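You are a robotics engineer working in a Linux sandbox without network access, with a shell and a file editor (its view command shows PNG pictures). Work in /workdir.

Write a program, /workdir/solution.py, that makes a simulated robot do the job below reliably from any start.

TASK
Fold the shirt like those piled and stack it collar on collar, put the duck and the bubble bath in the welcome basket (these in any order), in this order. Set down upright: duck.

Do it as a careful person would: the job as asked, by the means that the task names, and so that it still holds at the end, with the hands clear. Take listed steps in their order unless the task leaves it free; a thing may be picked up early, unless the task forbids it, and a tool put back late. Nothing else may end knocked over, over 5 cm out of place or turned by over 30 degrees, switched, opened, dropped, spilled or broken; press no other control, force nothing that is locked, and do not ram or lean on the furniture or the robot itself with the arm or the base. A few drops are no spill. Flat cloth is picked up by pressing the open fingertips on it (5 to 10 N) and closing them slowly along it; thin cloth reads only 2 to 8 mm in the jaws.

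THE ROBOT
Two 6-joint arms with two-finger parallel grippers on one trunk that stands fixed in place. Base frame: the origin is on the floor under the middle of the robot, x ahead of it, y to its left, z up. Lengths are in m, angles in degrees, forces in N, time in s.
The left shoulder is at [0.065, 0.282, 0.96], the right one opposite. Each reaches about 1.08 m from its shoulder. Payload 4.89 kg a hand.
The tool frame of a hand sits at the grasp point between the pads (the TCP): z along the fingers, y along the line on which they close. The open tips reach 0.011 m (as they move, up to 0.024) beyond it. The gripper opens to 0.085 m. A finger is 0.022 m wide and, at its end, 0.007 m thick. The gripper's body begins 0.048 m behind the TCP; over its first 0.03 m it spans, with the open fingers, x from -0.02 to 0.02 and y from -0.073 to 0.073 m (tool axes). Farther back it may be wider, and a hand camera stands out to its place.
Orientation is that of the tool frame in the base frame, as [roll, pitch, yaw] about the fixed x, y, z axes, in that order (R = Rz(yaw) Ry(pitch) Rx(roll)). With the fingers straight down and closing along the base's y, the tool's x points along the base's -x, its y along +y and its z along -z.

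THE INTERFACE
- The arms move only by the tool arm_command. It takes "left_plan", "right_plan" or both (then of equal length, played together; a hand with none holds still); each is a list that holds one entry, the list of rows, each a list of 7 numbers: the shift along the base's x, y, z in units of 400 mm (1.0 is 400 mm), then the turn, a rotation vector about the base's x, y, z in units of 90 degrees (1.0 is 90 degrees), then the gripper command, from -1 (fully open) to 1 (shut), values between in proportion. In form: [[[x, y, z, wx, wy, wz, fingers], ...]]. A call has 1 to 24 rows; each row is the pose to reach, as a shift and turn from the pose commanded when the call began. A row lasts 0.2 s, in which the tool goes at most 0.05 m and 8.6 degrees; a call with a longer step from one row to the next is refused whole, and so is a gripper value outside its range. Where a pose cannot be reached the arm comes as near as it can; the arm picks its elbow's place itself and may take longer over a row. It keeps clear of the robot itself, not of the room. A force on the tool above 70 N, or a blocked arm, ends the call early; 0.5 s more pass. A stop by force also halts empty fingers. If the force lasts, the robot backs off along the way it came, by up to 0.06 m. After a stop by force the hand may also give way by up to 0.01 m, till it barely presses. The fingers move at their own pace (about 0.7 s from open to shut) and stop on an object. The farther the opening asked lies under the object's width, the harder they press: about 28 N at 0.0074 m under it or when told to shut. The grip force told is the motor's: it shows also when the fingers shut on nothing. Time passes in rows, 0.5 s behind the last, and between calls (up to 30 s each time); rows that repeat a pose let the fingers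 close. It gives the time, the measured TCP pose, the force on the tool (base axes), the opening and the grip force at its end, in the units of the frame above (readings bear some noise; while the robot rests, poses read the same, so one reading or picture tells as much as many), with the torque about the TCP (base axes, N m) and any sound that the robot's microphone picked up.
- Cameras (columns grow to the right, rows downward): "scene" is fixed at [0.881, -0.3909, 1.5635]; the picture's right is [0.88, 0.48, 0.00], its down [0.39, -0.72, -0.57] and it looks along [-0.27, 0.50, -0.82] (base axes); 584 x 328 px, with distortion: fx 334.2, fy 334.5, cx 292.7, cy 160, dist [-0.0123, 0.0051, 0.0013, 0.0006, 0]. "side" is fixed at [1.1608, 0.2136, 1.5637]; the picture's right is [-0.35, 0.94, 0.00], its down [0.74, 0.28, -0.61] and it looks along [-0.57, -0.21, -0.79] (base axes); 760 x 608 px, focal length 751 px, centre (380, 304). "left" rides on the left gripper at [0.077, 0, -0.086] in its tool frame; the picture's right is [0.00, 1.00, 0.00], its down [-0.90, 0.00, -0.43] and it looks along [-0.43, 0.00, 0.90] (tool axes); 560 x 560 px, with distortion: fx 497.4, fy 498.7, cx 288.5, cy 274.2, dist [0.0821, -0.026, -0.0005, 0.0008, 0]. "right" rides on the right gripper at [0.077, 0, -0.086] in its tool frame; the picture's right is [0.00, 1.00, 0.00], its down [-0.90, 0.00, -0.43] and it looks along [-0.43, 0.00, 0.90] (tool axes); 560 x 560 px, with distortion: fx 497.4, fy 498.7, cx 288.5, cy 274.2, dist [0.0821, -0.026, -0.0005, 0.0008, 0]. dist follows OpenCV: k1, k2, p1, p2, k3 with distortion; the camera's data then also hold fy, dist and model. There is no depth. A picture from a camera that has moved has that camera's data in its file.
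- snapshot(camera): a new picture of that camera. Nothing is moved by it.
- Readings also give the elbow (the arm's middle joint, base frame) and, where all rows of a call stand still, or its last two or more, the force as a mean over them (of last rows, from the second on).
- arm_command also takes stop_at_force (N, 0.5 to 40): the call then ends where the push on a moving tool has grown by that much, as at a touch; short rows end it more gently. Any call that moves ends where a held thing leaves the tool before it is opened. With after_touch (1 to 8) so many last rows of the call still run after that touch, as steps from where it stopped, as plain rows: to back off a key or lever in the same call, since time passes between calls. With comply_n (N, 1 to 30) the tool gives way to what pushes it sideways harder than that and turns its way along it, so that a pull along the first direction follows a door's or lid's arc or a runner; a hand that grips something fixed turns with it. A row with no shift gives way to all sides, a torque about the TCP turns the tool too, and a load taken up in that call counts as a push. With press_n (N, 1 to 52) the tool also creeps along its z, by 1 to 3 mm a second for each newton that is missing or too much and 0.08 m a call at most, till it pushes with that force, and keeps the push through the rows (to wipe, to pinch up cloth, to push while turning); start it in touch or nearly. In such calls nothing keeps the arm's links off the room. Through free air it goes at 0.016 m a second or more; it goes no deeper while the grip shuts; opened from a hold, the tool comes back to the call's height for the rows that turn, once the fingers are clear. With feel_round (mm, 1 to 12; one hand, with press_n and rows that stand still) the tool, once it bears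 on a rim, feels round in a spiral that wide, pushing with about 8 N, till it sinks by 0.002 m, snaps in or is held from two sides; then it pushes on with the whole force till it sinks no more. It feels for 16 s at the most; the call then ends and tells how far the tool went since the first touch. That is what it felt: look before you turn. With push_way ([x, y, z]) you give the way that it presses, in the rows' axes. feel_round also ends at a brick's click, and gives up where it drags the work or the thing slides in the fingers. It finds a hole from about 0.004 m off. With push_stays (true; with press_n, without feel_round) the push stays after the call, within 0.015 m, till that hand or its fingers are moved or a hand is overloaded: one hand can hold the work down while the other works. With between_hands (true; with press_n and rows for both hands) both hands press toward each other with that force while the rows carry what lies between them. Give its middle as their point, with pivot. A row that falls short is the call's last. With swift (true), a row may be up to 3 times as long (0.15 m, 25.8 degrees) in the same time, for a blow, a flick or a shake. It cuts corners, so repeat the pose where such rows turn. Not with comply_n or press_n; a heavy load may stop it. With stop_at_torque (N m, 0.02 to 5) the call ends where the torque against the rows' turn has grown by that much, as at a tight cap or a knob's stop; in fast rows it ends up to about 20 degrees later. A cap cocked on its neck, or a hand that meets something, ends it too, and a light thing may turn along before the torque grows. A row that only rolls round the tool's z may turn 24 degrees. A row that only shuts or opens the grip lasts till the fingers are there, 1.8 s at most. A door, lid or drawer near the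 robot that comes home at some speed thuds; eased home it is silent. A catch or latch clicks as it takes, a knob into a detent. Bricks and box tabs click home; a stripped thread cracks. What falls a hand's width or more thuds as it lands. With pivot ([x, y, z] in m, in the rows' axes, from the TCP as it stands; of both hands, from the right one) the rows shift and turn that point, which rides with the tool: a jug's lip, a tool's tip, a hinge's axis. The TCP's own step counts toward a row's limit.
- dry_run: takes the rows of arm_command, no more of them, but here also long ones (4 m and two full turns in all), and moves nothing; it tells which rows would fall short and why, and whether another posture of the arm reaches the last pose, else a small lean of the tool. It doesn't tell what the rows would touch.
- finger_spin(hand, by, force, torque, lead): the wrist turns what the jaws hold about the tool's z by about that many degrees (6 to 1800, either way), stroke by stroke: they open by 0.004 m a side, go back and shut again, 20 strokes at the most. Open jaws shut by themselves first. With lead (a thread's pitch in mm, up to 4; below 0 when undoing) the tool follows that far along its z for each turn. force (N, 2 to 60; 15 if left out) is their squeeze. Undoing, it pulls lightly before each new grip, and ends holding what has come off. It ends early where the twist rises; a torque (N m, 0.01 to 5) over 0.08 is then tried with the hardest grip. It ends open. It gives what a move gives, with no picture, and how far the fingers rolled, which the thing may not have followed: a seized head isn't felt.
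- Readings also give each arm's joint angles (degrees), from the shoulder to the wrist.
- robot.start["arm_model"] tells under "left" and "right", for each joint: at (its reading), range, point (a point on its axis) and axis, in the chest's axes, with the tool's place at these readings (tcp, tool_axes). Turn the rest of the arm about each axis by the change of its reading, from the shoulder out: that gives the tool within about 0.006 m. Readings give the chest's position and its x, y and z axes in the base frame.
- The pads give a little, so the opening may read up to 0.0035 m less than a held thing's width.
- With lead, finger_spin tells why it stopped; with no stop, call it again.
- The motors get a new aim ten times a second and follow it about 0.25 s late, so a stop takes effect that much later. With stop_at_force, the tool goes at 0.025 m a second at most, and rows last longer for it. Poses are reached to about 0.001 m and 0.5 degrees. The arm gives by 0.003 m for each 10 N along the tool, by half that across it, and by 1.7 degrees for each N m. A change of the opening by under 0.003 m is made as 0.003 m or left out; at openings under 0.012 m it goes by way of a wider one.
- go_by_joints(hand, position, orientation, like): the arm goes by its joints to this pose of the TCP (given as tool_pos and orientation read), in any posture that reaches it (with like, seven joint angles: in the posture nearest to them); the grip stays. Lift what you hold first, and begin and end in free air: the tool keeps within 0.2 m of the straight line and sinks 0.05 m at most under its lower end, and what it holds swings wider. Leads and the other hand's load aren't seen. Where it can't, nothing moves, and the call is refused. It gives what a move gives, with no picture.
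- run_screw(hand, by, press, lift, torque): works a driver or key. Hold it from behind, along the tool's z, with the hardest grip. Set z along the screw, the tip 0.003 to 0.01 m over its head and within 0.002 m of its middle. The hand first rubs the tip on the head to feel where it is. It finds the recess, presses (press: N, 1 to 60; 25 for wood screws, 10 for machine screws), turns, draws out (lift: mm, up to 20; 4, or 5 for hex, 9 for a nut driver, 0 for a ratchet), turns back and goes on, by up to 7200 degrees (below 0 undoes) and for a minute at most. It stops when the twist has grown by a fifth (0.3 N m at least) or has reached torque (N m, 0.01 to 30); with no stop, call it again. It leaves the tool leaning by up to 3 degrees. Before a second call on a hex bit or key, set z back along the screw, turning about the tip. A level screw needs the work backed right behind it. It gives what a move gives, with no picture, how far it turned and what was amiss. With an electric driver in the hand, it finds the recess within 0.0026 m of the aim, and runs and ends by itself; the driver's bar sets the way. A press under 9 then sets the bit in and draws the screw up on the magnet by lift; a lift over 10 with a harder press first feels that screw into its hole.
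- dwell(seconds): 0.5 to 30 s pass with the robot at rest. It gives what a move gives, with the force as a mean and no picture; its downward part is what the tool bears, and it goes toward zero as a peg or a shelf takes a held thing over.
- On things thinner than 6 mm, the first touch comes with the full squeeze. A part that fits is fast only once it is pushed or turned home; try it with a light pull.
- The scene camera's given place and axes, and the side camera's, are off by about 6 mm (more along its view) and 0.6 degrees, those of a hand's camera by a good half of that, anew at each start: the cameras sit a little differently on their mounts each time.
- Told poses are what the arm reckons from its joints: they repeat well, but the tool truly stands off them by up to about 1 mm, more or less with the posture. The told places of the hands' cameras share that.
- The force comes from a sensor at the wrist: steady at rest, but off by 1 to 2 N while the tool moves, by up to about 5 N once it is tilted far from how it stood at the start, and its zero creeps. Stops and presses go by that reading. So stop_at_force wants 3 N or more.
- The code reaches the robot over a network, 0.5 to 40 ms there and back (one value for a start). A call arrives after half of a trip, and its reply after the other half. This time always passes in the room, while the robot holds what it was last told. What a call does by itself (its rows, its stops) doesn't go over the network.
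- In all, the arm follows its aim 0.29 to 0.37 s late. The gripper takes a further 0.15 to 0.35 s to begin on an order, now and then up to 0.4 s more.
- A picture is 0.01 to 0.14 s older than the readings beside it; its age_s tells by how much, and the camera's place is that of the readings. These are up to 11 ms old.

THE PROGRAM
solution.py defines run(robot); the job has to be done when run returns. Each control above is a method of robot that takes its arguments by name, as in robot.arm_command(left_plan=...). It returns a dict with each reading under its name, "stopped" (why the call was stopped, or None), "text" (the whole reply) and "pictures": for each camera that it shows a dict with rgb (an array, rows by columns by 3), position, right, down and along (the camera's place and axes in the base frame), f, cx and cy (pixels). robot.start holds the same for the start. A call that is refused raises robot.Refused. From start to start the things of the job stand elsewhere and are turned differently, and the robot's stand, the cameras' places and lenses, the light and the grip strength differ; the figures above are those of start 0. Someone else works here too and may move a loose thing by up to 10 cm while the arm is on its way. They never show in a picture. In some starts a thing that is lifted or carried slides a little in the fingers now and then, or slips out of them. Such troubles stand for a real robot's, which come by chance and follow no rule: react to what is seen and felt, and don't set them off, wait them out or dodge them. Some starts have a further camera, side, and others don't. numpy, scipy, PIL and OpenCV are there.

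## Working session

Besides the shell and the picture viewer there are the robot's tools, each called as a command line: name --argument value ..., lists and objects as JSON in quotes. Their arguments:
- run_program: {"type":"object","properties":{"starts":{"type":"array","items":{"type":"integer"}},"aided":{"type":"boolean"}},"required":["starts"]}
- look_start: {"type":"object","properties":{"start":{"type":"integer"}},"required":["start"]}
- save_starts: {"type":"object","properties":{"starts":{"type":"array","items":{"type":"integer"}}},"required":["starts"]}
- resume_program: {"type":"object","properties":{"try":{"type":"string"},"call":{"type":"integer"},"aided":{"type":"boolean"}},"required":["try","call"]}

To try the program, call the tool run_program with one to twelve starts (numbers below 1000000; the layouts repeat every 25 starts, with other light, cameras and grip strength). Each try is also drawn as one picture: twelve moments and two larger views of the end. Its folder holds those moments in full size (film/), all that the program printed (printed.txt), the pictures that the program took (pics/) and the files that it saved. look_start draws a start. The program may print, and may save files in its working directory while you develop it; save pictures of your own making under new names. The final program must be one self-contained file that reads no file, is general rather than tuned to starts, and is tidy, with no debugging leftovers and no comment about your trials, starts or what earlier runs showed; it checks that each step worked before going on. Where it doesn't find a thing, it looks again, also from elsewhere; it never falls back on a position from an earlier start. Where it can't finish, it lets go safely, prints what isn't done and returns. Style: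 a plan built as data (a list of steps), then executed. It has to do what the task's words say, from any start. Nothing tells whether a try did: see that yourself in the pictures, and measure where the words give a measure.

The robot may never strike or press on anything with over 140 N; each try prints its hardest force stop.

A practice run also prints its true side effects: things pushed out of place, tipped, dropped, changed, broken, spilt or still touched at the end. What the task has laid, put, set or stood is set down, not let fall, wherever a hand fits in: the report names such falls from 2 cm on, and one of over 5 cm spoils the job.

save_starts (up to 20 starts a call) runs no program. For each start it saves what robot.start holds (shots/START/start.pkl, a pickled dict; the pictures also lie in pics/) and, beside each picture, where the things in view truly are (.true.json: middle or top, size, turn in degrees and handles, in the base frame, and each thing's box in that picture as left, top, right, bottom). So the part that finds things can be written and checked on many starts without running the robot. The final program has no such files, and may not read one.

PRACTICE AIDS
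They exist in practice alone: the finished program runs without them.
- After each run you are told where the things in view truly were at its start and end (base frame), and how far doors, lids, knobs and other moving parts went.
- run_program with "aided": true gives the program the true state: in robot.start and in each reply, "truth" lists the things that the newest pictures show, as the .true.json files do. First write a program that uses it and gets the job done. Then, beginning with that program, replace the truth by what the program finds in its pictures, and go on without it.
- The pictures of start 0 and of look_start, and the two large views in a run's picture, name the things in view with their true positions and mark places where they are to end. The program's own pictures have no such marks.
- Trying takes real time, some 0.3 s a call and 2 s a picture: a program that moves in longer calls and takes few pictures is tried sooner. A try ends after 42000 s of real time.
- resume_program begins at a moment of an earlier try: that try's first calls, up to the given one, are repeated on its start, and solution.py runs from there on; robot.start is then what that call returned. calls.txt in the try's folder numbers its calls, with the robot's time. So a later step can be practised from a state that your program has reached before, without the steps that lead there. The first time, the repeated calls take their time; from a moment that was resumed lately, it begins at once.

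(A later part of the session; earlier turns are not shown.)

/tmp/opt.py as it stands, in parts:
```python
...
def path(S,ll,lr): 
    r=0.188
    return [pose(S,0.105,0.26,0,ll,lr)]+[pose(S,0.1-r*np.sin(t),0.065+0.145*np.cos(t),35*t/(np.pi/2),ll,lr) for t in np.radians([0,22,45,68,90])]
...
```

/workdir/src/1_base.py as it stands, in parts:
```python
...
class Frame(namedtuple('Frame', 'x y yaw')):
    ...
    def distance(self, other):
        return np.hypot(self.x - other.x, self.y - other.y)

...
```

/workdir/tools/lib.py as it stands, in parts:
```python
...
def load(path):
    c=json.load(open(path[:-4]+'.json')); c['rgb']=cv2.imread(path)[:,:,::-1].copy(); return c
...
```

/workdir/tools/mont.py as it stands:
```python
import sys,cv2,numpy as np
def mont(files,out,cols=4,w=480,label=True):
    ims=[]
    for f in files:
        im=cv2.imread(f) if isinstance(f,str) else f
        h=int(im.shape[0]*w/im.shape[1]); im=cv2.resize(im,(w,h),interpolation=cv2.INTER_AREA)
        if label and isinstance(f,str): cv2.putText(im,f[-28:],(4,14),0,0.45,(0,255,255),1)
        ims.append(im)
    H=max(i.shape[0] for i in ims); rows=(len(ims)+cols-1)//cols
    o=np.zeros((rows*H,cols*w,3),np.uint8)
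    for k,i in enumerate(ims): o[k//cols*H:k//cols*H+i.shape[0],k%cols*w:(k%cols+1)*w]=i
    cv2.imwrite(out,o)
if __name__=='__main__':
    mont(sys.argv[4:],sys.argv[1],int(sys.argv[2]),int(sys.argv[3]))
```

```bash
cd /workdir && cat src/1_base.py && cat src/9_dev.py
```

```text
"""Fold the shirt onto its pile, then put the duck and the bubble bath in the basket.

Both hands lay the sides of the shirt under its body. The left arm does not reach the pile, so the
pile is slid to where both arms reach, the shirt is folded in half onto it, and the stack is slid
back to its place. The duck and the bottle are carried low and set down by touch. Everything is found
with the hands' cameras. Lengths are in m, angles in degrees; heights are counted from the table top.
"""
from collections import namedtuple
from contextlib import contextmanager, suppress

import cv2
import numpy as np
from scipy.spatial.transform import Rotation

TABLE = 0.74
UP = np.array([0., 0., 1.])
HANDS = ('left', 'right')
OPEN = 0.085
CAMERA = np.array([0.077, 0., -0.086])  # in the tool frame

SHIRT_LENGTH = 0.39
THINNEST_PINCH = 0.0015  # jaws that close farther hold no cloth
PILE_HEIGHT, PILE_LENGTH, PILE_WIDTH = 0.04, 0.199, 0.18
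BASKET_FLOOR, BASKET_RIM, BASKET_RADIUS = 0.007, 0.044, 0.105


class Failed(Exception):
    """A step did not work."""


# ---------------------------------------------------------------- geometry

Pose = namedtuple('Pose', 'position rotation opening', defaults=(None, None))  # None: as it is


def unit(heading):
    return np.array([np.cos(np.radians(heading)), np.sin(np.radians(heading)), 0.])


def heading_of(vector):
    return np.degrees(np.arctan2(vector[1], vector[0]))


def wrapped(angle):
    return (angle + 180) % 360 - 180


def fingers_down(yaw=0.):
    """The hand points down, its camera looks toward the heading yaw, and it closes across that."""
    return Rotation.from_euler('xyz', [180, 0, 180 + yaw], degrees=True)


def lean(angle, heading):
    """The turn that swings downward fingertips toward a heading."""
    return Rotation.from_rotvec(np.radians(angle) * unit(heading - 90))


def camera_at(eye, rotation):
    return Pose(eye - rotation.apply(CAMERA), rotation, OPEN)


class Frame(namedtuple('Frame', 'x y yaw')):
    """A place and a heading on the table."""

    def point(self, along=0., left=0., up=0.):
        return np.array([self.x, self.y, TABLE + up]) + along * unit(self.yaw) + left * unit(self.yaw + 90)

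    def local(self, points):
        return (points - self.point()) @ np.array([unit(self.yaw), unit(self.yaw + 90), UP]).T

    def moved(self, along=0., left=0., turn=0.):
        return Frame(*self.point(along, left)[:2], self.yaw + turn)

    def distance(self, other):
        return np.hypot(self.x - other.x, self.y - other.y)

    def heading_to(self, other):
        return heading_of([other.x - self.x, other.y - self.y])


ARM_BASES = {'left': Frame(0.06, 0.42, 0.), 'right': Frame(0.06, -0.42, 0.)}


# ---------------------------------------------------------------- moving

class Arms:
    """Turns paths of poses into the rows of arm_command."""

    def __init__(self, robot):
        self.robot, self.reading, self.last_picture = robot, robot.start, None
        self.aim = {hand: self.measured(hand, OPEN) for hand in HANDS}

    def measured(self, hand, opening):
        rotation = Rotation.from_euler('xyz', self.reading[hand + '_orientation'], degrees=True)
        return Pose(np.array(self.reading[hand + '_tool_pos']), rotation, opening)

    def width(self, hand):
        return self.reading[hand + '_width']

    def squeezes(self, hand):
        return self.reading[hand + '_gripper_force'] > 4 and self.aim[hand].opening < OPEN

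    def picture(self, hand):
        self.last_picture = self.robot.snapshot(camera=hand)['pictures'][hand]
        return self.last_picture

    def move(self, *waypoints, stride=0.045, swing=8., slack=0.02, **options):
        """Pass through waypoints, each {hand: Pose}. Tells whether a touch that was asked for ended it."""
        rows = self.rows_through(waypoints, stride, swing)
        for first in range(0, len(rows), 24):
            if self.play(rows[first:first + 24], slack, options):
                return True
        return False

    def rows_through(self, waypoints, stride, swing):
        rows, here = [], self.aim
        for waypoint in waypoints:
            there = {hand: Pose(*(old if new is None else new for old, new in zip(here[hand], pose)))
                     for hand, pose in waypoint.items()}
            shift = {hand: there[hand].position - here[hand].position for hand in there}
            turn = {hand: (there[hand].rotation * here[hand].rotation.inv()).as_rotvec() for hand in there}
            count = max(max(np.linalg.norm(shift[hand]) / stride, np.degrees(np.linalg.norm(turn[hand])) / swing)
                        for hand in there)
            for part in np.linspace(0, 1, int(count) + 2)[1:]:
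                rows.append({hand: Pose(here[hand].position + part * shift[hand],
                                        Rotation.from_rotvec(part * turn[hand]) * here[hand].rotation,
                                        (1 - part) * here[hand].opening + part * there[hand].opening)
                             for hand in there})
            here = there
        return rows

    def play(self, rows, slack, options):
        plans = {hand + '_plan': [[self.encode(hand, row[hand]) for row in rows]] for hand in rows[0]}
        empty = not any(self.squeezes(hand) for hand in rows[0])
        self.reading = self.robot.arm_command(**plans, **options)
        stopped, worst = self.reading['stopped'], 0.
        for hand, pose in rows[-1].items():
            actual = self.measured(hand, pose.opening)
            miss = np.linalg.norm(actual.position - pose.position)
            self.aim[hand] = actual if stopped or 'press_n' in options or miss > 0.006 else pose
            worst = max(worst, miss)
        if stopped and 'left the tool' in stopped and empty:  # open fingers came off what they pressed on
            return self.move(rows[-1], slack=slack, **options)
        if stopped and 'as was asked' not in stopped:
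            raise Failed(stopped)
        if not stopped and worst > slack:
            raise Failed(f'a hand fell {worst:.3f} m short of its goal')
        return bool(stopped)

    def encode(self, hand, pose):
        shift = (pose.position - self.aim[hand].position) / 0.4
        turn = (pose.rotation * self.aim[hand].rotation.inv()).as_rotvec() / (np.pi / 2)
        return [*map(float, shift), *map(float, turn), float(np.clip(1 - 2 * pose.opening / OPEN, -1, 1))]

    def grip(self, opening, *hands):
        self.move({hand: Pose(None, None, opening) for hand in hands})

    def rise(self, height, *hands):
        self.move({hand: Pose(self.aim[hand].position + height * UP) for hand in hands})

    def touch(self, hand, lowest, force=4):
        """Go gently toward a point; tells whether something was felt on the way."""
        return self.move({hand: Pose(lowest)}, stride=0.005, stop_at_force=force)

    def pinch(self, spots, span):
        """Gather cloth between the fingers at spots, {hand: Pose on the cloth}."""
        for _ in range(3):
            self.move({hand: Pose(spot.position + 0.04 * UP, spot.rotation, span) for hand, spot in spots.items()})
            for hand, spot in spots.items():
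                self.touch(hand, spot.position)
            self.move(*({hand: Pose(None, None, opening) for hand in spots} for opening in (span, span, span / 2, 0.)),
                      press_n=7, push_way=[0, 0, -1])
            if all(self.width(hand) > THINNEST_PINCH for hand in spots):
                return
            self.grip(span, *spots)
        raise Failed('the fingers did not catch the cloth')

    @contextmanager
    def holding_cloth(self, spots, span):
        """Pinch the cloth; if it is lost on the way, what is still held is laid back where it was taken."""
        self.pinch(spots, span)
        taken = self.aim.copy()
        try:
            yield
        except Failed:
            self.move(*({hand: pose._replace(position=pose.position + up * UP) for hand, pose in taken.items()}
                        for up in (0.03, 0.008)), stride=0.02, slack=0.05)
            self.grip(span + 0.02, *HANDS)
            self.rise(0.15, *HANDS)
            raise


import json, os, glob
P = dict(steps=8, state=None, film=None, drop=None, only=None, spill=[])
def LOG(tag, **k):
    if DEV: open('log.jsonl', 'a').write(json.dumps(dict(tag=tag, **k), default=lambda v: np.asarray(v).tolist()) + '\n')
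DEV = False
def TRUTH(job, tag, R):
    if not DEV: return
    r = job.arms.robot.snapshot(camera='right'); T = r.get('truth', []); p = r['pictures']['right']
    slabs = sorted([t for t in T if t['name'].startswith('folded')], key=lambda t: -t['centre'][2])
    LOG(tag, seen=[*R.centre, R.length, R.width], slabs=[[*t['centre'][:2], t['yaw'] + 90] for t in slabs], shirt=[t for t in T if t['name'] == 'blue sleep shirt'])
    if tag == 'pile': return
    F, reach, h, box = (R.centre, 0.21, 0.01, (0.195, 0.09)) if tag == 'strip' else (getattr(job, 'F', R.centre), 0.14, 0.055, (0.0995, 0.09))
    if tag == 'stack' and slabs: F = Frame(*slabs[0]['centre'][:2], slabs[0]['yaw'] + 90)
    st = np.linspace(reach, -reach, 400); im = cv2.remap(np.asarray(p['rgb']), project(p, F.point(st[:, None, None], st[None, :, None], h)).astype(np.float32), None, 1)
    im = np.clip(im * (170 / np.percentile(im, 90)), 0, 255).astype(np.uint8)[:, :, ::-1].copy(); a, l = (int(200 * b / reach) for b in box)
    cv2.rectangle(im, (200 - l, 200 - a), (200 + l, 200 + a), (0, 255, 255), 1); cv2.imwrite(f'dev_{tag}{len(glob.glob(f"dev_{tag}*"))}.png', im)
_lp, _ls, _sv, _look = look_at_pile, look_at_shirt, survey, Job.look
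def look_at_pile(job, near, height):
    r = _lp(job, near, height); TRUTH(job, 'pile' if height < 0.045 else 'stack', r); return r
def look_at_shirt(job, hem):
    r = _ls(job, hem); LOG('shirt', shirt=r); return r
def survey(job):
    _sv(job); LOG('survey', s=[(np.round(s.frame, 3).tolist(), s.rest.tilt, s.floor) for s in job.sightings])
def look(job, hand, pose, see, what):
    r = _look(job, hand, pose, see, what)
    if 'half' in what: TRUTH(job, 'strip', r)
    return r
Job.look = look
_play, _pinch = Arms.play, Arms.pinch
ST = dict(pinches=0, rows=0)
def pinch(self, spots, span):
    _pinch(self, spots, span); ST['pinches'] += 1; ST['rows'] = 0
def play(self, rows, slack, options):
    try:
        d = P['drop']
        if d and ST['pinches'] == d[0] and ST['rows'] + len(rows) >= d[2]:
            P['drop'] = None; k = d[2] - ST['rows']; rows = [dict(r) for r in rows[:k]]
            for r in rows[-2:]: r[d[1]] = r[d[1]]._replace(opening=0.03)
            _play(self, rows, slack, options); self.grip(0., d[1]); raise Failed('test drop')
        ST['rows'] += len(rows)
        if P['film'] and ST['pinches'] == P['film'][0] and not options and ST['rows'] < 60:
            for k in range(0, len(rows), P['film'][1]):
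                _play(self, rows[k:k + P['film'][1]], slack, options)
                for cam in P['film'][2:]: self.robot.snapshot(camera=cam)
            return False
        return _play(self, rows, slack, options)
    finally:
        R = self.reading
        LOG('c', t=R.get('time_s'), n=len(rows), o=list(options), st=R.get('stopped'), **{h[0]: [*R[h + '_tool_pos'], *R[h + '_ft_force'], R[h + '_width']] for h in rows[0]})
Arms.play, Arms.pinch = play, pinch
_grasp = grasp
def grasp(job, hand, pose, width):
    _grasp(job, hand, pose, width); arms = job.arms
    if P['spill'] and P['spill'][0][0] == ('d' if width > 0.04 else 'b'):
        _, bearing, dist, up, yaw, pitch, roll = P['spill'].pop(0); F = Frame(job.basket.x, job.basket.y, bearing).moved(dist)._replace(yaw=yaw)
        p = holding(F, 0.19, pitch); p = p._replace(rotation=lean(roll, yaw + 90) * p.rotation)
        arms.rise(0.13, hand); arms.move({hand: p}, slack=0.2); arms.move({hand: Pose(np.append(arms.aim[hand].position[:2], TABLE + up))}, slack=0.2, stride=0.005, stop_at_force=4); arms.grip(0.075, hand); arms.move({hand: Pose(arms.aim[hand].position + [-0.02, 0, 0.1])}, slack=0.2)
        r = arms.robot.snapshot(camera='scene'); LOG('spilt', t=[(t['name'], t['centre']) for t in r.get('truth', []) if t['name'] in ('duck', 'bubble bath')])
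        raise Failed('test spill')
_run = run
def run(robot):
    global DEV
    DEV = True
    v = eval(open('/workdir/keyed.txt').read()).get(int(os.getcwd().split('start')[-1]), {})
    P.update(v); LOG('P', v=v); del PLAN[P['steps']:]
    if P['only']: PLAN[:] = [PLAN[i] for i in P['only']]
    if P['state']:
        _init = Job.__init__
        def init(self, robot):
            _init(self, robot)
            for k, v in P['state'].items(): setattr(self, k, Frame(*v) if isinstance(v, tuple) else v)
        Job.__init__ = init
    _run(robot)
```

```bash
cd /workdir && cat src/2_see.py
```

```text
# ---------------------------------------------------------------- seeing

def project(picture, points):
    """The pixels at which points of the base frame show."""
    local = (points - picture['position']) @ np.array([picture['right'], picture['down'], picture['along']]).T
    x, y = (local[..., axis] / np.maximum(local[..., 2], 1e-3) for axis in (0, 1))
    k1, k2, p1, p2 = picture.get('dist', [0] * 5)[:4]
    r2 = np.minimum(x * x + y * y, 1.5)
    radial = 1 + k1 * r2 + k2 * r2 * r2
    u = x * radial + 2 * p2 * x * x + 2 * p1 * x * y + p2 * r2
    v = y * radial + 2 * p1 * y * y + 2 * p2 * x * y + p1 * r2
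    return np.dstack([picture['f'] * u + picture['cx'], picture.get('fy', picture['f']) * v + picture['cy']])


def log_colours(picture):
    """Log red/green, log blue/green and log green of each pixel, relative to the bright table top."""
    logs = np.log(cv2.GaussianBlur(np.asarray(picture['rgb'], np.float32), (0, 0), 0.8) + 4)
    colours = np.dstack([logs[..., 0] - logs[..., 1], logs[..., 2] - logs[..., 1], logs[..., 1]])
    brightness = logs.sum(-1)
    return colours - np.median(colours[brightness >= np.percentile(brightness, 80)], axis=0)


class TopView:
    """A picture redrawn as a map of a level plane: rows run along a frame, columns to its left."""

    def __init__(self, picture, frame, reach, height, cell=0.001):
        self.frame, self.cell = frame, cell
        self.steps = cell * np.arange(-round(reach / cell), round(reach / cell) + 1)
        self.points = frame.point(self.steps[:, None, None], self.steps[None, :, None], height)
        pixels = project(picture, self.points).astype(np.float32)
        self.seen = ((pixels > 1) & (pixels < np.array(np.shape(picture['rgb'])[1::-1]) - 2)).all(-1)
        colours = cv2.remap(log_colours(picture), pixels, None, cv2.INTER_LINEAR)
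        self.red, self.blue, self.light = np.moveaxis(colours, -1, 0)

    def disc(self, diameter):
        return cv2.getStructuringElement(cv2.MORPH_ELLIPSE, (int(diameter / self.cell) | 1,) * 2)

    def cleaned(self, mask, gap, speck):
        """The mask with gaps closed and specks removed, each up to that size."""
        mask = cv2.morphologyEx((mask & self.seen & (self.light > -2.2)).astype(np.uint8),
                                cv2.MORPH_CLOSE, self.disc(gap))
        return cv2.morphologyEx(mask, cv2.MORPH_OPEN, self.disc(speck))

    def cloth(self):
        return self.cleaned((self.blue - self.red > 0.27) & (self.red < -0.05), 0.003, 0.005)

    def purple(self):
        return self.cleaned((self.red > 0.08) & (self.blue > 0.28), 0.005, 0.005)

    def yellow(self):
        return self.cleaned((self.blue + 2 * self.red < -0.7) & (self.red < 0.33) & (self.red > 0), 0.007, 0.009)

    def orange(self):
        return self.cleaned((self.red > 0.6) & (self.blue < 0), 0.001, 0.003)

    def wicker(self):
        return self.cleaned((self.red - self.blue > 0.45) & (self.red > 0.1), 0.009, 0.005)

    def outline(self, mask, least_area):
        """The rim of the largest patch as (along, left) points; None if that is too small or cut off."""
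        rims = cv2.findContours(mask, cv2.RETR_EXTERNAL, cv2.CHAIN_APPROX_NONE)[0]
        rim = max(rims, key=cv2.contourArea, default=None)
        if rim is None or cv2.contourArea(rim) * self.cell ** 2 < least_area:
            return None
        return self.steps[rim[:, 0, ::-1]]

    def shows_all(self, outline):
        cells = np.round((outline - self.steps[0]) / self.cell).astype(int)
        inner = cv2.erode(self.seen.astype(np.uint8), np.ones((5, 5)), borderValue=0)
        return inner[cells[:, 0], cells[:, 1]].mean() > 0.98


Rectangle = namedtuple('Rectangle', 'centre length width')
Shirt = namedtuple('Shirt', 'hem length width')  # hem: at its middle, heading for the collar


def fit_rectangle(frame, outline):
    """The box round an outline whose sides follow it most closely."""
    def box(turn):
        turned = outline @ np.array([unit(turn)[:2], unit(turn + 90)[:2]]).T
        low, high = turned.min(0), turned.max(0)
        misfit = np.minimum(np.minimum(turned - low, high - turned).min(1), 0.02).mean()
        return misfit, Rectangle(frame.moved(turn=turn).moved(*(low + high) / 2), *(high - low))
    return min(map(box, np.arange(-44, 45, 0.5)))[1]


def see_shirt(picture, near, pile):
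    """The shirt, whether open or with its sides folded. A pile that may lie against it is left out."""
    view = TopView(picture, near, 0.5, 0.002, cell=0.002)
    cloth = view.cloth()
    if pile:
        along, left, _ = pile.local(view.points).T
        cloth[(np.abs(along) < PILE_LENGTH / 2 + 0.004).T & (np.abs(left) < PILE_WIDTH / 2 + 0.004).T] = 0
    outline = view.outline(cv2.morphologyEx(cloth, cv2.MORPH_OPEN, np.ones((9, 9))), 0.035)
    if outline is None:
        return None
    body = fit_rectangle(near, outline[outline[:, 0] < outline[:, 0].min() + 0.15])
    hem = body.centre.moved(-body.length / 2)
    along, left, _ = hem.local(near.point(outline[:, :1], outline[:, 1:])).T
    return Shirt(hem, along[left > 0].max(), body.width) if 0.14 < body.width < 0.36 else None


def see_table_edge(picture, hem):
    """The x of the table's front edge: where the floor gives way to the bright top."""
    view = TopView(picture, Frame(hem.x, hem.y, 0.), 0.15, 0., cell=0.002)
    rows = view.seen[:, 25:-25].all(1) & (view.steps < -0.012)
    if rows.sum() < 10:
        return None
    profile = np.median(view.light[rows, 25:-25], axis=1)
    rise = profile[4:] - profile[:-4]
    return hem.x + view.steps[rows][2 + rise.argmax()] if rise.max() > 0.15 else None


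def see_folded(picture, near, reach, height):
    """The rectangle of folded cloth that lies wholly in view."""
    view = TopView(picture, near, reach, height)
    patches = cv2.connectedComponents(view.cleaned(view.cloth() > 0, 0.001, 0.015))[1]
    middle = patches[np.ix_(*[np.abs(view.steps) < 0.06] * 2)]
    if not middle.any():
        return None
    outline = view.outline((patches == np.bincount(middle[middle > 0]).argmax()).astype(np.uint8), 0.02)
    return fit_rectangle(near, outline) if outline is not None and view.shows_all(outline) else None


def see_basket(picture, near):
    """The middle of the basket: wicker lies just inside its rim and none just outside."""
    view = TopView(picture, near, 0.36, BASKET_RIM, cell=0.002)
    offsets = view.steps[np.abs(view.steps) < BASKET_RADIUS + 0.02]
    beyond = np.hypot(*np.meshgrid(offsets, offsets)) - BASKET_RADIUS
    ring = (-np.sign(beyond) * (np.abs(beyond) < 0.016)).astype(np.float32)
    score = cv2.filter2D(view.wicker().astype(np.float32), -1, ring / (ring > 0).sum())
    if score.max() < 0.5:
        return None
    return near.moved(*view.steps[list(np.unravel_index(score.argmax(), score.shape))])


def ellipsoid(centre, radii):
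    latitudes = np.radians(np.arange(-90, 91, 22.5))
    return np.array([np.cos(a) * unit(b) + np.sin(a) * UP for a in latitudes for b in range(0, 360, 20)]) * radii + centre


def drum(radius, low, high):
    return np.array([radius * unit(angle) + z * UP for z in (low, high) for angle in range(0, 360, 20)])


# A way in which a thing can rest: how far it is tipped and toward which of its own headings, the
# heights of its origin and of the grip, and the yaws of the hand from its own that suit, the best first.
Rest = namedtuple('Rest', 'tilt toward height grip_height grip_turns')
# parts: convex point sets, each with the index of its colour (None: not looked for).
Thing = namedtuple('Thing', 'name colours parts rests height')

DUCK = Thing(
    'duck', (TopView.yellow, TopView.orange),
    [(0, ellipsoid([0, 0, 0], [0.027, 0.022, 0.016])), (0, ellipsoid([0.011, 0, 0.024], [0.0135] * 3)),
     (0, ellipsoid([-0.025, 0, 0.009], [0.006] * 3)), (1, ellipsoid([0.026, 0, 0.022], [0.006, 0.006, 0.004]))],
    [Rest(0, 0, 0.016, 0.031, (0, 180, 15, -165, -15, 165, 90, -90)),
     *(Rest(tilt, toward, height, 0.03, range(toward, toward + 360, 45))
       for tilt, toward, height in ((112, 100, 0.021), (112, -100, 0.021), (65, 75, 0.022), (65, -75, 0.022), (147, 180, 0.027)))],
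    height=0.054)
BOTTLE = Thing(
    'bubble bath', (TopView.purple,),
    [(0, drum(0.0165, -0.046, -0.034)), (None, drum(0.0168, -0.034, 0.003)), (0, drum(0.0165, 0.003, 0.021)),
     (0, drum(0.0105, 0.021, 0.046))],
    [Rest(0, 0, 0.046, 0.06, sorted(range(-120, 121, 15), key=abs)), Rest(90, 0, 0.017, 0.028, (0, 180))],
    height=0.092)
TOILETRIES = (DUCK, BOTTLE)


class Sighting(namedtuple('Sighting', 'thing frame rest floor')):
    """Where and how a thing rests; floor is the height of what it rests on."""

    def origin(self):
        return self.frame.point(up=self.floor + self.rest.height)

    def parts(self):
        rotation = Rotation.from_euler('z', self.frame.yaw, degrees=True) * lean(-self.rest.tilt, self.rest.toward)
        return [(colour, self.origin() + rotation.apply(points)) for colour, points in self.thing.parts]

    def points(self):
        return np.vstack([points for _, points in self.parts()])

    def drawing(self, eye, cell):
        """How it shows in a top view through its origin: a mask for each of its colours."""
        half, origin = round(0.07 / cell), self.origin()
        canvas = np.full((2 * half + 1,) * 2, 255, np.uint8)
        for colour, points in sorted(self.parts(), key=lambda part: -np.linalg.norm(part[1].mean(0) - eye)):
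            flat = eye + (points - eye) * (origin[2] - eye[2]) / (points[:, 2:] - eye[2]) - origin
            hull = cv2.convexHull(np.int32(16 * (flat[:, 1::-1] / cell + half)))
            cv2.fillConvexPoly(canvas, hull, 255 if colour is None else colour, shift=4)
        return [np.float32(canvas == colour) for colour in range(len(self.thing.colours))]


def see_patch(picture, thing, near, reach):
    """The middle of the largest patch of a thing's main colour."""
    view = TopView(picture, Frame(near.x, near.y, 0.), reach, 0.6 * thing.height, cell=0.002)
    outline = view.outline(thing.colours[0](view), 0.0005)
    return None if outline is None else view.frame.moved(*outline.mean(0))


def matches(picture, guess, yaws):
    """For each yaw: how well a guess can be made to cover the colours seen (up to 1), and the shift that does it."""
    view = TopView(picture, guess.frame, 0.115, guess.floor + guess.rest.height)
    seen = [np.float32(colour(view)) for colour in guess.thing.colours]
    for yaw in yaws:
        drawn = guess._replace(frame=guess.frame.moved(turn=yaw)).drawing(np.array(picture['position']), view.cell)
        shared = sum(weight * cv2.matchTemplate(a, b, cv2.TM_CCORR) for weight, a, b in zip((1, 2), seen, drawn))
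        areas = sum(weight * (a.sum() + b.sum()) for weight, a, b in zip((1, 2), seen, drawn))
        cells = np.array(np.unravel_index(shared.argmax(), shared.shape)) - len(shared) // 2
        yield 2 * shared.max() / areas, *cells * view.cell


def see_thing(pictures, thing, patch, basket, rests):
    """The sighting that suits all pictures best. It takes two sides to tell a standing duck from a lying one."""
    floor = BASKET_FLOOR if patch.distance(basket) < BASKET_RADIUS else 0.
    best_score, best = 0.45, None
    for rest in rests:
        yaws = [0] if thing is BOTTLE and not rest.tilt else range(0, 360, 10)
        fits = np.mean([list(matches(picture, Sighting(thing, patch, rest, floor), yaws)) for picture in pictures], axis=0)
        for yaw, (score, *shift) in zip(yaws, fits):
            if score > best_score:
                best_score, best = score, Sighting(thing, patch.moved(*shift, turn=yaw), rest, floor)
    return best
```

```bash
cd /workdir && cat src/4_things.py
```

```text
# ---------------------------------------------------------------- the duck and the bubble bath

LOW = 0.02  # how far over the table things are carried


def holding(place, up, pitch=15.):
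    return Pose(place.point(up=up), lean(pitch, place.yaw) * fingers_down(place.yaw))


def facing(place, hand, turns):
    return [Frame(place.x, place.y, ARM_BASES[hand].heading_to(place) + turn) for turn in turns]


def hand_for(place):
    left, right = (ARM_BASES[hand].distance(place) for hand in HANDS)
    return 'right' if left > max(right, 0.87) else 'left'


def survey(job):
    """Find the basket, the duck and the bubble bath, which are to the left of the shirt; see each thing from two sides."""
    near = Frame(job.edge + 0.2, job.basket.y - 0.04 if job.basket else job.hem.y + 0.36, 0.)
    overview = Pose(near.point(-0.145, 0., 0.41), fingers_down(), OPEN)
    job.basket = job.look('left', overview, lambda picture: see_basket(picture, near), 'the basket')

    def find(thing, pose, place, reach):
        return job.look('left', pose, lambda picture: see_patch(picture, thing, place, reach), 'the ' + thing.name)

    job.sightings = []
    for thing, patch in [(thing, find(thing, overview, near, 0.4)) for thing in TOILETRIES]:
        pictures = []
        for side in facing(patch, 'left', (35, -35)):
            patch = find(thing, holding(side, 0.2), patch, 0.15)
            pictures.append(job.arms.last_picture)
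        seen = see_thing(pictures, thing, patch, job.basket, thing.rests)
        if seen is None:
            raise Failed(f'the {thing.name} cannot be made out')
        job.sightings.append(seen)


def width_in_jaws(seen, grip):
    return np.ptp(grip.local(seen.points())[:, 1])


def hand_outline(opening):
    """Points round the fingers, the body and the camera, in the tool frame."""
    fingers = [[x, side * (opening / 2 + out), z] for x in (-0.013, 0.013) for side in (-1, 1)
               for out, z in ((0.007, 0.02), (0.015, -0.015), (0.024, -0.03), (0.03, -0.05))]
    return np.array([*fingers, *drum(0.0375, -0.078, -0.1), [0.066, 0, -0.1], [0.1, 0, -0.1]])


def clearance(job, thing, points):
    """How far points stay from the basket's wall and from the other thing, all taken as upright tubes."""
    tubes = [(job.basket.point(), BASKET_RADIUS - 0.02, BASKET_RADIUS, TABLE + BASKET_RIM + 0.01)]
    for _, part in (part for other in job.sightings if other.thing is not thing for part in other.parts()):
        tubes.append((part.mean(0), -1., np.hypot(*(part - part.mean(0)).T[:2]).max(), part[:, 2].max()))
    gaps = []
    for centre, inner, outer, top in tubes:
        distance = np.hypot(*(points - centre).T[:2])
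        gaps.append(np.max([distance - outer, inner - distance, points[:, 2] - top], axis=0).min())
    return min(gaps)


def room_for_hand(job, seen, grip, place, floor):
    """The clearance of the open hand at a place; more than 0.02 gains nothing."""
    pose = holding(place, floor + seen.rest.grip_height)
    outline = hand_outline(width_in_jaws(seen, grip) + 0.02)
    return min(0.02, clearance(job, seen.thing, pose.position + pose.rotation.apply(outline)))


def room(job, seen, grip, place, floor):
    """The clearance of the hand and of the thing that it has brought to a place."""
    brought = seen._replace(frame=place.moved(turn=seen.frame.yaw - grip.yaw), floor=floor)
    return min(room_for_hand(job, seen, grip, place, floor), clearance(job, seen.thing, brought.points()) + 0.003)


def best_place(hand, places, rooms):
    """Of places with a yaw for the hand, the one with the most room that suits the arm."""
    askew = np.abs([wrapped(place.yaw - ARM_BASES[hand].heading_to(place)) for place in places])
    limit = [105 if ARM_BASES[hand].distance(place) < 0.9 else 61 for place in places]
    return places[np.argmax(rooms - np.linspace(0, 0.004, len(places)) - 0.00002 * askew - (askew > limit))]


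def best_grip(job, seen):
    """The grip on a thing, and the room that it has. Narrow grips are preferred, and those not yet tried."""
    grips = [seen.frame.moved(turn=turn) for turn in seen.rest.grip_turns]
    rooms = [room_for_hand(job, seen, grip, grip, seen.floor) for grip in grips]
    flaws = [(0.2 if seen.rest.tilt else 1.) * width_in_jaws(seen, grip)
             + 0.01 * sum(grip.distance(tried) < 0.015 and abs(wrapped(grip.yaw - tried.yaw)) < 20 for tried in job.grips)
             for grip in grips]
    grip = best_place(hand_for(seen.frame), grips, np.subtract(rooms, flaws))
    return grip, rooms[grips.index(grip)]


def look_closely(job, hand, seen, grip):
    """Hover over a thing and see it anew. The grip is centred on it, unless it has been moved."""
    job.grips.append(grip)
    job.arms.move({hand: holding(grip, 0.19)._replace(opening=0.07)}, slack=0.06)
    now = see_thing([job.arms.picture(hand)], seen.thing, seen.frame._replace(yaw=0.), job.basket, [seen.rest])
    if now is None or now.frame.distance(seen.frame) > 0.02:
        raise Failed(f'the {seen.thing.name} is no longer there')
    grip = now.frame._replace(yaw=grip.yaw)
    across = grip.local(now.points())[:, 1]
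    return grip.moved(0., (across.min() + across.max()) / 2)


def grasp(job, hand, pose, width):
    arms, wide = job.arms, min(width + 0.022, OPEN)
    arms.move({hand: Pose(pose.position + 0.06 * UP, pose.rotation, wide)})
    if arms.touch(hand, pose.position) and arms.aim[hand].position[2] > pose.position[2] + 0.008:
        raise Failed('something is under the fingers')
    arms.grip(0.8 * width, hand)
    if not arms.squeezes(hand):
        arms.grip(0.5 * width, hand)
    if not arms.squeezes(hand) or arms.width(hand) > 1.12 * width:
        arms.grip(wide, hand)
        raise Failed('the grasp missed')


def set_down(job, hand, pose):
    """Lower what is held till it rests, and leave it there. Tells False, still holding it, if something is in the way."""
    arms = job.arms
    arms.touch(hand, pose.position - 0.01 * UP, force=3)
    if not arms.squeezes(hand):
        raise Failed('it slipped out of the fingers')
    if arms.aim[hand].position[2] > pose.position[2] + 0.02:
        return False
    arms.grip(min(arms.width(hand) + 0.018, OPEN), hand)
    arms.rise(0.12, hand)
    return True


def low_way(job, hand, seen, grip, place):
    """Poses that keep a thing just over the table, and lift it no sooner and no higher than it takes."""
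    outward = ARM_BASES[hand].heading_to(place)
    ends = [(end.x, end.y, outward + wrapped(end.yaw - outward)) for end in (grip, place)]
    stops = [Frame(*stop) for stop in np.linspace(*ends, 21)]
    lifts = [next((lift for lift in (LOW, 0.08) if room(job, seen, grip, stop, lift) > 0.015), 0.12) for stop in stops]
    rise = max(next((index for index, lift in enumerate(lifts) if lift > LOW), 0) - 1, 0)
    course = [(0, LOW), (rise // 2, LOW), (rise, LOW), (rise, max(lifts)), (10 + rise // 2, max(lifts)), (20, max(lifts))]
    return [{hand: holding(stops[index], seen.rest.grip_height + lift)} for index, lift in dict.fromkeys(course)]


def carry(job, seen, places, floor=0.):
    """Take a thing as it rests to the best of some places, or back again if that turns out to be blocked."""
    hand, height = hand_for(seen.frame), seen.rest.grip_height
    if hand == 'right':
        job.withdraw('left')
    grip = look_closely(job, hand, seen, best_grip(job, seen)[0])
    place = best_place(hand, places, [room(job, seen, grip, place, floor) for place in places])
    way = low_way(job, hand, seen, grip, place)
    grasp(job, hand, holding(grip, seen.floor + height), width_in_jaws(seen, grip))
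    job.arms.move(*way, stride=0.035, slack=0.06)
    if not set_down(job, hand, holding(place, floor + height)):
        job.arms.move(*reversed(way), stride=0.035, slack=0.06)
        set_down(job, hand, holding(grip, seen.floor + height))
        raise Failed('its place is not free')


def nudge(job, seen):
    """Push the bottle that lies against the basket lengthwise, till the fingers fit round it."""
    arms = job.arms
    course = min(seen.frame, seen.frame.moved(turn=180), key=lambda frame: abs(wrapped(frame.yaw + 110)))
    yaw = best_place('left', [course.moved(turn=turn) for turn in (90, -90)], np.zeros(2)).yaw
    start, end = (course.moved(along)._replace(yaw=yaw) for along in (-0.07, 0.04))
    arms.move({'left': holding(start, 0.19)._replace(opening=0.)}, {'left': holding(start, 0.1)}, slack=0.06)
    if arms.touch('left', start.point(up=0.032)) or arms.touch('left', end.point(up=0.032), force=10):
        raise Failed('something is in the way')
    arms.rise(0.12, 'left')


def stand_up(job, seen):
    """Take a lying thing with the hand leaning over its head, and swing the hand over to the other side."""
    lying = seen.frame.moved(turn=seen.rest.toward)
    head = 1 if wrapped(lying.yaw - ARM_BASES['left'].heading_to(lying)) > 0 else -1
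    pitch, offset = 45 * head, seen.rest.grip_height - seen.rest.height
    grip = look_closely(job, 'left', seen, lying.moved(turn=90 - 90 * head)).moved(head * offset)
    grasp(job, 'left', holding(grip, seen.rest.grip_height, -pitch), width_in_jaws(seen, grip))
    job.arms.move({'left': holding(grip, 0.09, -pitch)}, {'left': holding(grip, 0.09, pitch)})
    if not set_down(job, 'left', holding(grip, seen.thing.rests[0].height + offset, pitch)):
        raise Failed('it did not turn with the hand')


def keep_at(job, pending, handle):
    """Look, handle one of the things that are pending, and look again, till none is left."""
    for _ in range(9):
        survey(job)
        sightings = [seen for seen in job.sightings if pending(seen)]
        if not sightings:
            return
        seen = max(sightings, key=lambda each: min(best_grip(job, each)[1], 0.012) - bool(each.rest.tilt))
        try:
            if seen.thing is BOTTLE and seen.rest.tilt and best_grip(job, seen)[1] < 0:
                nudge(job, seen)
            else:
                handle(seen)
        except Failed as trouble:
            print(f'Another go at the {seen.thing.name}: {trouble}.')
            job.let_go()
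        job.withdraw('right')
    raise Failed(f'the {seen.thing.name} is not in its place')


def make_room(job):
    """Set what stands where the shirt and the hands will pass aside, in front of the basket."""
    clear = job.lane.y + 0.215

    def set_aside(seen):
        spots = [Frame(job.edge + inward, y, 0.)
                 for y in np.linspace(clear + 0.045, job.basket.y + 0.09, 7) for inward in (0.07, 0.05, 0.09)]
        hand = hand_for(seen.frame)
        spots = [spot for spot in spots if ARM_BASES[hand].distance(spot) < 0.9] or spots
        carry(job, seen, [place for spot in spots for place in facing(spot, hand, range(-90, 91, 30))])

    keep_at(job, lambda seen: seen.points()[:, 1].min() < clear, set_aside)


def fill_basket(job):
    """The low duck goes to the near side, the tall bottle beyond it; what lies on its side is stood up first."""
    def put_in(seen):
        free = Frame(job.edge + 0.095, max(job.basket.y - 0.2, -0.075), 0.)
        hand, outward = hand_for(seen.frame), ARM_BASES['left'].heading_to(job.basket)
        if hand == 'left' and not seen.rest.tilt:
            side, radius = (210, 0.03) if seen.thing is DUCK else (50, 0.044)
            spots = [Frame(job.basket.x, job.basket.y, outward + side + turn).moved(radius)
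                     for turn in (0, 30, -30, 60, -60, 90, -90, 120, -120, 180)]
            carry(job, seen, [place for spot in spots for place in facing(spot, hand, range(-60, 61, 15))], BASKET_FLOOR)
        elif seen.rest.tilt and seen.frame.distance(free) < 0.04:
            stand_up(job, seen)
        else:
            turn = best_grip(job, seen)[0].yaw - seen.frame.yaw - seen.rest.toward
            carry(job, seen, facing(free, 'left', (turn + 90, turn - 90)))

    keep_at(job, lambda seen: not seen.floor or (seen.thing is DUCK and seen.rest.tilt), put_in)
    job.withdraw(*HANDS)


# ---------------------------------------------------------------- the plan

# again_from: the action at which the work is taken up again if the step fails.
Step = namedtuple('Step', 'name action again_from')
PLAN = [
    Step('find the shirt', find_shirt, find_shirt),
    Step('make room beside the shirt', make_room, make_room),
    Step('fold the sides of the shirt under', fold_sides, fold_sides),
    Step('find the pile', find_pile, find_pile),
    Step('slide the pile within reach of both hands', fetch_pile, fetch_pile),
    Step('fold the shirt onto the pile, collar on collar', fold_onto_pile, fold_sides),
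    Step('slide the stack back to its place', return_pile, return_pile),
    Step('stand the duck and the bubble bath in the basket', fill_basket, fill_basket),
]
RETRIES = 4


def attempt(job, name, action):
    """Tells whether an action worked. If it did not, the hands let go and draw back."""
    try:
        action(job)
        return True
    except (Failed, job.arms.robot.Refused) as trouble:
        print(f'Could not {name}: {trouble}.')
    with suppress(Failed, job.arms.robot.Refused):
        job.let_go()
        job.withdraw(*HANDS)
    return False


def run(robot):
    job, number, setbacks = Job(robot), 0, 0
    while number < len(PLAN) and setbacks <= RETRIES:
        step = PLAN[number]
        if attempt(job, step.name, step.action):
            number += 1
        else:
            number, setbacks = [each.action for each in PLAN].index(step.again_from), setbacks + 1
    if number == len(PLAN):
        print('The shirt is on its pile; the duck and the bubble bath are in the basket.')
        return
    if job.pile and job.pile.distance(job.home) > 0.03:
        attempt(job, 'slide the pile back to its place', return_pile)
    print('Not done: ' + '; '.join(step.name for step in PLAN[number:]) + '.')
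```

```bash
cd /workdir && ls runs | tail -30 && ls runs/044_start5017 && cat tools/end.py && cat tools/seq2.py && cat tools/state.py
```

```text
039_start4044
039_start4045
039_start4048
040_start4051
040_start4060
040_start4062
040_start4065
040_start4066
040_start4068
040_start4069
040_start4070
040_start4073
040_start4076
040_start4085
040_start4090
041_start4041
042_start4041
043_start4041
044_start5012
044_start5014
044_start5015
044_start5016
044_start5017
044_start5018
044_start5019
044_start5020
044_start5021
044_start5022
044_start5023
044_start5024
calls.txt
film
film.png
pics
printed.txt
solution.py
import sys,glob,os; sys.path.insert(0,'/workdir/tools')
from lib import *
from mont import mont
G={}; exec(''.join(open(f).read() for f in sorted(glob.glob('/workdir/src/*.py'))),G)
F=G['Frame']; ims=[]
which=int(os.environ.get('K',-1))
for r in sorted(sum([glob.glob(f'runs/{a}*') for a in sys.argv[1:]],[])):
    found=[]
    for f in sorted(glob.glob(r+'/pics/*_right.json'))[1:]:
        import json; c=json.load(open(f))
        if abs(c['position'][2]-1.14)<0.065 and c['along'][1]<-0.15: found.append(f[:-5]+'.png')
    if not found: print(r,'none'); continue
    c=load(found[which]); 
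    for k in ('position','right','down','along'): c[k]=np.array(c[k])
    R=G['see_folded'](c,F(c['position'][0]+0.08,c['position'][1]-0.08,0.),0.24,0.055)
    if R is None: print(r,'not seen'); continue
    reach=0.14; st=np.linspace(reach,-reach,400)
    im=cv2.remap(c['rgb'],G['project'](c,R.centre.point(st[:,None,None],st[None,:,None],0.055)).astype(np.float32),None,1)
    im=np.clip(im*(170/np.percentile(im,90)),0,255).astype(np.uint8)[:,:,::-1].copy(); a,l=(int(200*b/reach) for b in (0.0995,0.09))
    cv2.rectangle(im,(200-l,200-a),(200+l,200+a),(0,255,255),1); cv2.putText(im,r[5:].replace('_start',':')+' %.0fx%.0f'%(1000*R.length,1000*R.width),(4,22),0,0.7,(0,0,255),2); ims.append(im)
    print(r[5:],'%.0fx%.0f'%(1000*R.length,1000*R.width),end='; ')
mont(ims,'v/a.png',4 if len(ims)<=8 else 6,300 if len(ims)<=8 else 250)
import sys,glob,os,json; sys.path.insert(0,'/workdir/tools')
from lib import *
from mont import mont
G={}; exec(''.join(open(f).read() for f in sorted(glob.glob('/workdir/src/*.py'))),G)
F=G['Frame']; ims=[]
for r in sys.argv[1:]:
    last=None
    for f in sorted(glob.glob(f'runs/{r}/pics/*_right.json'))[1:]:
        c=json.load(open(f))
        if not(abs(c['position'][2]-1.14)<0.065 and c['along'][1]<-0.15): continue
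        c=load(f[:-5]+'.png')
        for k in ('position','right','down','along'): c[k]=np.array(c[k])
        R=G['see_folded'](c,F(c['position'][0]+0.08,c['position'][1]-0.08,0.),0.24,0.045)
        if R is None: continue
        print(f[-14:-11],np.round(R.centre,3),'%.0fx%.0f'%(1000*R.length,1000*R.width))
        if last and R.centre.distance(last)<0.003 and abs(R.centre.yaw-last.yaw)<1.1: continue
        last=R.centre; st=np.linspace(0.18,-0.18,400)
        im=cv2.remap(c['rgb'],G['project'](c,R.centre._replace(yaw=0.).point(st[:,None,None],st[None,:,None],0.045)).astype(np.float32),None,1)
        im=np.clip(im*(170/np.percentile(im,90)),0,255).astype(np.uint8)[:,:,::-1].copy(); cv2.putText(im,r[9:]+' '+f[-14:-11],(4,22),0,0.7,(0,0,255),2); ims.append(im)
mont(ims,'v/a.png',5,300)
import sys,glob,os,json; sys.path.insert(0,'/workdir/tools')
from lib import *
G={}; exec(''.join(open(f).read() for f in sorted(glob.glob('/workdir/src/*.py'))),G)
F=G['Frame']
def L(f):
    c=load(f[:-5]+'.png')
    for k in ('position','right','down','along'): c[k]=np.array(c[k])
    return c
def state(r):
    S={}; piles=[]
    for f in sorted(glob.glob(f'runs/{r}/pics/*_right.json'))[1:]:
        c=json.load(open(f))
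        if abs(c['position'][2]-1.236)<0.012 and abs(c['along'][1])<0.05 and abs(c['along'][0]-0.43)<0.03:
            R=G['see_folded'](L(f),F(c['position'][0]+0.237,c['position'][1],0.),0.27,0.008); S['hem']=R.centre.moved(-R.length/2)
        if abs(c['position'][2]-1.14)<0.065 and c['along'][1]<-0.15:
            R=G['see_folded'](L(f),F(c['position'][0]+0.08,c['position'][1]-0.08,0.),0.24,0.03); piles.append((int(f.split('/')[-1][:3]),R.centre))
    S['home']=piles[0][1]; st=[p for p in piles if p[1].distance(S['home'])>0.06]; S['pile']=st[-2][1]
    return st[-2][0],{k:tuple(round(float(x),5) for x in v) for k,v in S.items()}
if __name__=='__main__': print(*state(sys.argv[1]))
```

```bash
cd /workdir && cat runs/044_start5017/calls.txt | cut -c1-170 | sed -n 1,140p
```

```text
1 1.7 s arm_command
2 3.1 s arm_command
3 3.1 s snapshot
4 4.2 s arm_command
5 4.2 s snapshot
6 5.2 s arm_command
7 5.2 s snapshot
8 7.4 s arm_command
9 7.4 s snapshot
10 8.3 s arm_command
11 8.3 s snapshot
12 9.2 s arm_command
13 9.2 s snapshot
14 11.1 s arm_command
15 11.1 s snapshot
16 13.6 s arm_command
17 13.6 s snapshot
18 17.7 s arm_command
19 17.7 s snapshot
20 20.1 s arm_command
21 20.1 s snapshot
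22 22.9 s arm_command
23 22.9 s snapshot
24 24.8 s arm_command
25 28.0 s arm_command
26 29.5 s arm_command
27 31.1 s arm_command
28 32.9 s arm_command
29 34.1 s arm_command
30 35.4 s arm_command
31 36.9 s arm_command
32 38.8 s arm_command
33 38.8 s snapshot
34 39.7 s arm_command
35 39.7 s snapshot
36 40.6 s arm_command
37 40.6 s snapshot
38 42.5 s arm_command
39 42.5 s snapshot
40 45.0 s arm_command
41 45.0 s snapshot
42 48.9 s arm_command
43 48.9 s snapshot
44 51.4 s arm_command
45 51.4 s snapshot
46 54.0 s arm_command
47 55.5 s arm_command
48 55.5 s snapshot
49 56.4 s arm_command
50 56.4 s snapshot
51 60.4 s arm_command
52 64.6 s arm_command
53 67.3 s arm_command
54 69.1 s arm_command
55 70.9 s arm_command
56 78.2 s arm_command
57 81.2 s arm_command
58 86.9 s arm_command
59 89.2 s arm_command
60 90.5 s arm_command
61 91.8 s arm_command
62 94.5 s arm_command
63 96.7 s arm_command
64 96.7 s snapshot
65 99.2 s arm_command
66 99.3 s snapshot
67 100.2 s arm_command
68 100.2 s snapshot
69 101.1 s arm_command
70 101.1 s snapshot
71 104.0 s arm_command
72 105.9 s arm_command
73 108.1 s arm_command
74 111.3 s arm_command
75 112.4 s arm_command
76 116.0 s arm_command
77 116.0 s snapshot
78 119.9 s arm_command
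79 121.6 s arm_command
80 123.5 s arm_command
81 125.4 s arm_command
82 132.9 s arm_command
83 136.7 s arm_command
84 140.5 s arm_command
85 141.9 s arm_command
86 143.8 s arm_command
87 147.8 s arm_command
88 151.6 s arm_command
89 151.6 s snapshot
90 152.6 s arm_command
91 152.6 s snapshot
92 156.7 s arm_command
93 158.8 s arm_command
94 161.1 s arm_command
95 164.3 s arm_command
96 165.3 s arm_command
97 167.8 s arm_command
98 167.8 s snapshot
99 171.2 s arm_command
100 173.4 s arm_command
101 175.7 s arm_command
102 177.1 s arm_command
103 178.1 s arm_command
104 180.6 s arm_command
105 180.6 s snapshot
106 184.1 s arm_command
107 186.4 s arm_command
108 188.6 s arm_command
109 190.2 s arm_command
110 191.3 s arm_command
111 193.7 s arm_command
112 193.7 s snapshot
113 196.6 s arm_command
114 199.4 s arm_command
115 199.4 s snapshot
116 202.9 s arm_command
117 205.1 s arm_command
118 207.4 s arm_command
119 209.0 s arm_command
120 210.0 s arm_command
121 212.7 s arm_command
122 212.7 s snapshot
123 216.2 s arm_command
124 218.4 s arm_command
125 220.7 s arm_command
126 222.3 s arm_command
127 223.3 s arm_command
128 226.0 s arm_command
129 226.0 s snapshot
130 228.7 s arm_command
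131 230.8 s arm_command
132 230.8 s snapshot
133 231.7 s arm_command
134 231.7 s snapshot
135 232.6 s arm_command
136 232.6 s snapshot
137 234.7 s arm_command
138 234.7 s snapshot
139 237.1 s arm_command
140 237.2 s snapshot
```

```bash
cd /workdir && cat > tools/ret.py <<'EOF'
import sys,glob,os,json; sys.path.insert(0,'/workdir/tools')
from lib import *
G={}; exec(''.join(open(f).read() for f in sorted(glob.glob('/workdir/src/*.py'))),G)
F=G['Frame']
for r in sorted(sum([glob.glob(f'runs/{a}*') for a in sys.argv[1:]],[])):
    seq=[]
    for f in sorted(glob.glob(f'{r}/pics/*_right.json'))[1:]:
        c=json.load(open(f))
        if not(abs(c['position'][2]-1.14)<0.065 and c['along'][1]<-0.15): continue
        c=load(f[:-5]+'.png')
        for k in ('position','right','down','along'): c[k]=np.array(c[k])
        R=G['see_folded'](c,F(c['position'][0]+0.08,c['position'][1]-0.08,0.),0.24,0.045)
        if R is not None: seq.append(R)
    home=seq[0].centre
    k=max(i for i,R in enumerate(seq) if R.centre.distance(home)>0.06)
    st=seq[k]; s='%s L%2d home %5.1f st %5.1f turn %5.1f dx %4.0f dy %4.0f | %3.0fx%3.0f'%(r[5:],int(r.split('start')[1])%25,home.yaw,st.centre.yaw,home.yaw-st.centre.yaw,1000*(home.x-st.centre.x),1000*(home.y-st.centre.y),1000*st.length,1000*st.width)
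    for R in seq[k+1:]: s+=' -> %3.0fx%3.0f e(%3.0f,%3.0f,%4.1f)'%(1000*R.length,1000*R.width,1000*(R.centre.x-home.x),1000*(R.centre.y-home.y),R.centre.yaw-home.yaw)
    print(s)
EOF
python3 tools/ret.py 035 044; cat runs/044_start5017/printed.txt
```

```text
035_start4000 L 0 home   4.0 st  13.0 turn  -9.0 dx   85 dy -135 | 202x182 -> 205x180 e( -3, -2, 1.5)
035_start4001 L 1 home   8.0 st  33.0 turn -25.0 dx   69 dy -188 | 209x190 -> 210x188 e(  1, -6, 1.5)
035_start4002 L 2 home -10.5 st  41.0 turn -51.5 dx   91 dy -225 | 205x185 -> 202x188 e( -0,  5,13.5)
035_start4003 L 3 home -23.5 st  27.5 turn -51.0 dx  138 dy -156 | 198x186 -> 194x198 e(  3, 13,13.0)
035_start4004 L 4 home   0.0 st  12.0 turn -12.0 dx  170 dy -181 | 206x189 -> 211x188 e(  0,  3, 3.5)
035_start4005 L 5 home  20.5 st  27.5 turn  -7.0 dx  150 dy -184 | 211x187 -> 216x186 e( -3, -3, 2.0)
035_start4006 L 6 home  -1.5 st  30.0 turn -31.5 dx   93 dy -179 | 211x191 -> 208x191 e(  1, -0,12.0)
035_start4007 L 7 home  18.5 st  14.0 turn   4.5 dx  140 dy -197 | 204x184 -> 211x182 e( -0, -3, 7.0)
035_start4008 L 8 home -16.0 st  25.0 turn -41.0 dx  157 dy -191 | 197x174 -> 194x191 e(  2, 18,15.0) -> 196x197 e(  6,  8,13.0)
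035_start4009 L 9 home  29.5 st  27.5 turn   2.0 dx  102 dy -146 | 198x190 -> 203x190 e(  1, -9, 2.0)
035_start4011 L11 home   7.0 st  30.0 turn -23.0 dx   73 dy -192 | 209x188 -> 210x187 e( -3, -6, 4.5)
035_start4013 L13 home  -6.0 st  36.0 turn -42.0 dx   71 dy -199 | 208x184 -> 205x180 e(  3,  1, 6.5)
044_start5012 L12 home -10.5 st   9.5 turn -20.0 dx  114 dy -168 | 208x195 -> 211x193 e(  4,  8, 7.0)
044_start5014 L14 home  18.0 st  11.0 turn   7.0 dx  101 dy -169 | 205x190 -> 211x191 e( -5, -1, 1.0)
044_start5015 L15 home   0.0 st  21.5 turn -21.5 dx  106 dy -173 | 208x183 -> 210x178 e(  0, -1, 1.0)
044_start5016 L16 home  29.5 st  16.5 turn  13.0 dx  107 dy -182 | 202x185 -> 199x181 e(  2,  1, 2.0)
044_start5017 L17 home -18.5 st  30.0 turn -48.5 dx   79 dy -175 | 200x192 -> 195x204 e(  1, 22,15.5) -> 194x208 e(  4, 11,17.5) -> 195x211 e(  5, 10,17.0) -> 195x212 e(  5, 11,16.5) -> 195x211 e(  5, 10,16.5) -> 198x215 e(  4, 11,13.5)
044_start5018 L18 home   0.0 st  13.0 turn -13.0 dx  101 dy -155 | 199x185 -> 200x184 e(  1, -1, 4.5)
044_start5019 L19 home   1.0 st  14.5 turn -13.5 dx   99 dy -150 | 207x187 -> 208x184 e( -3,  0, 1.0)
044_start5020 L20 home   0.0 st  27.5 turn -27.5 dx   95 dy -216 | 200x184 -> 206x182 e( -0, -4, 1.5)
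044_start5021 L21 home   3.0 st  34.5 turn -31.5 dx  170 dy -183 | 203x197 -> 204x194 e(  7,  0, 1.0)
044_start5022 L22 home -17.5 st  21.5 turn -39.0 dx  121 dy -194 | 202x192 -> 201x207 e(  5, 11,12.5)
044_start5023 L23 home -18.0 st  31.5 turn -49.5 dx  137 dy -187 | 201x183 -> 200x179 e(  8, -3, 4.0)
044_start5024 L24 home   3.5 st  30.5 turn -27.0 dx   92 dy -168 | 206x197 -> 208x194 e(  0, -3, 0.5)
Could not slide the stack back to its place: the pile does not slide into place.
The shirt is on its pile; the duck and the bubble bath are in the basket.
```

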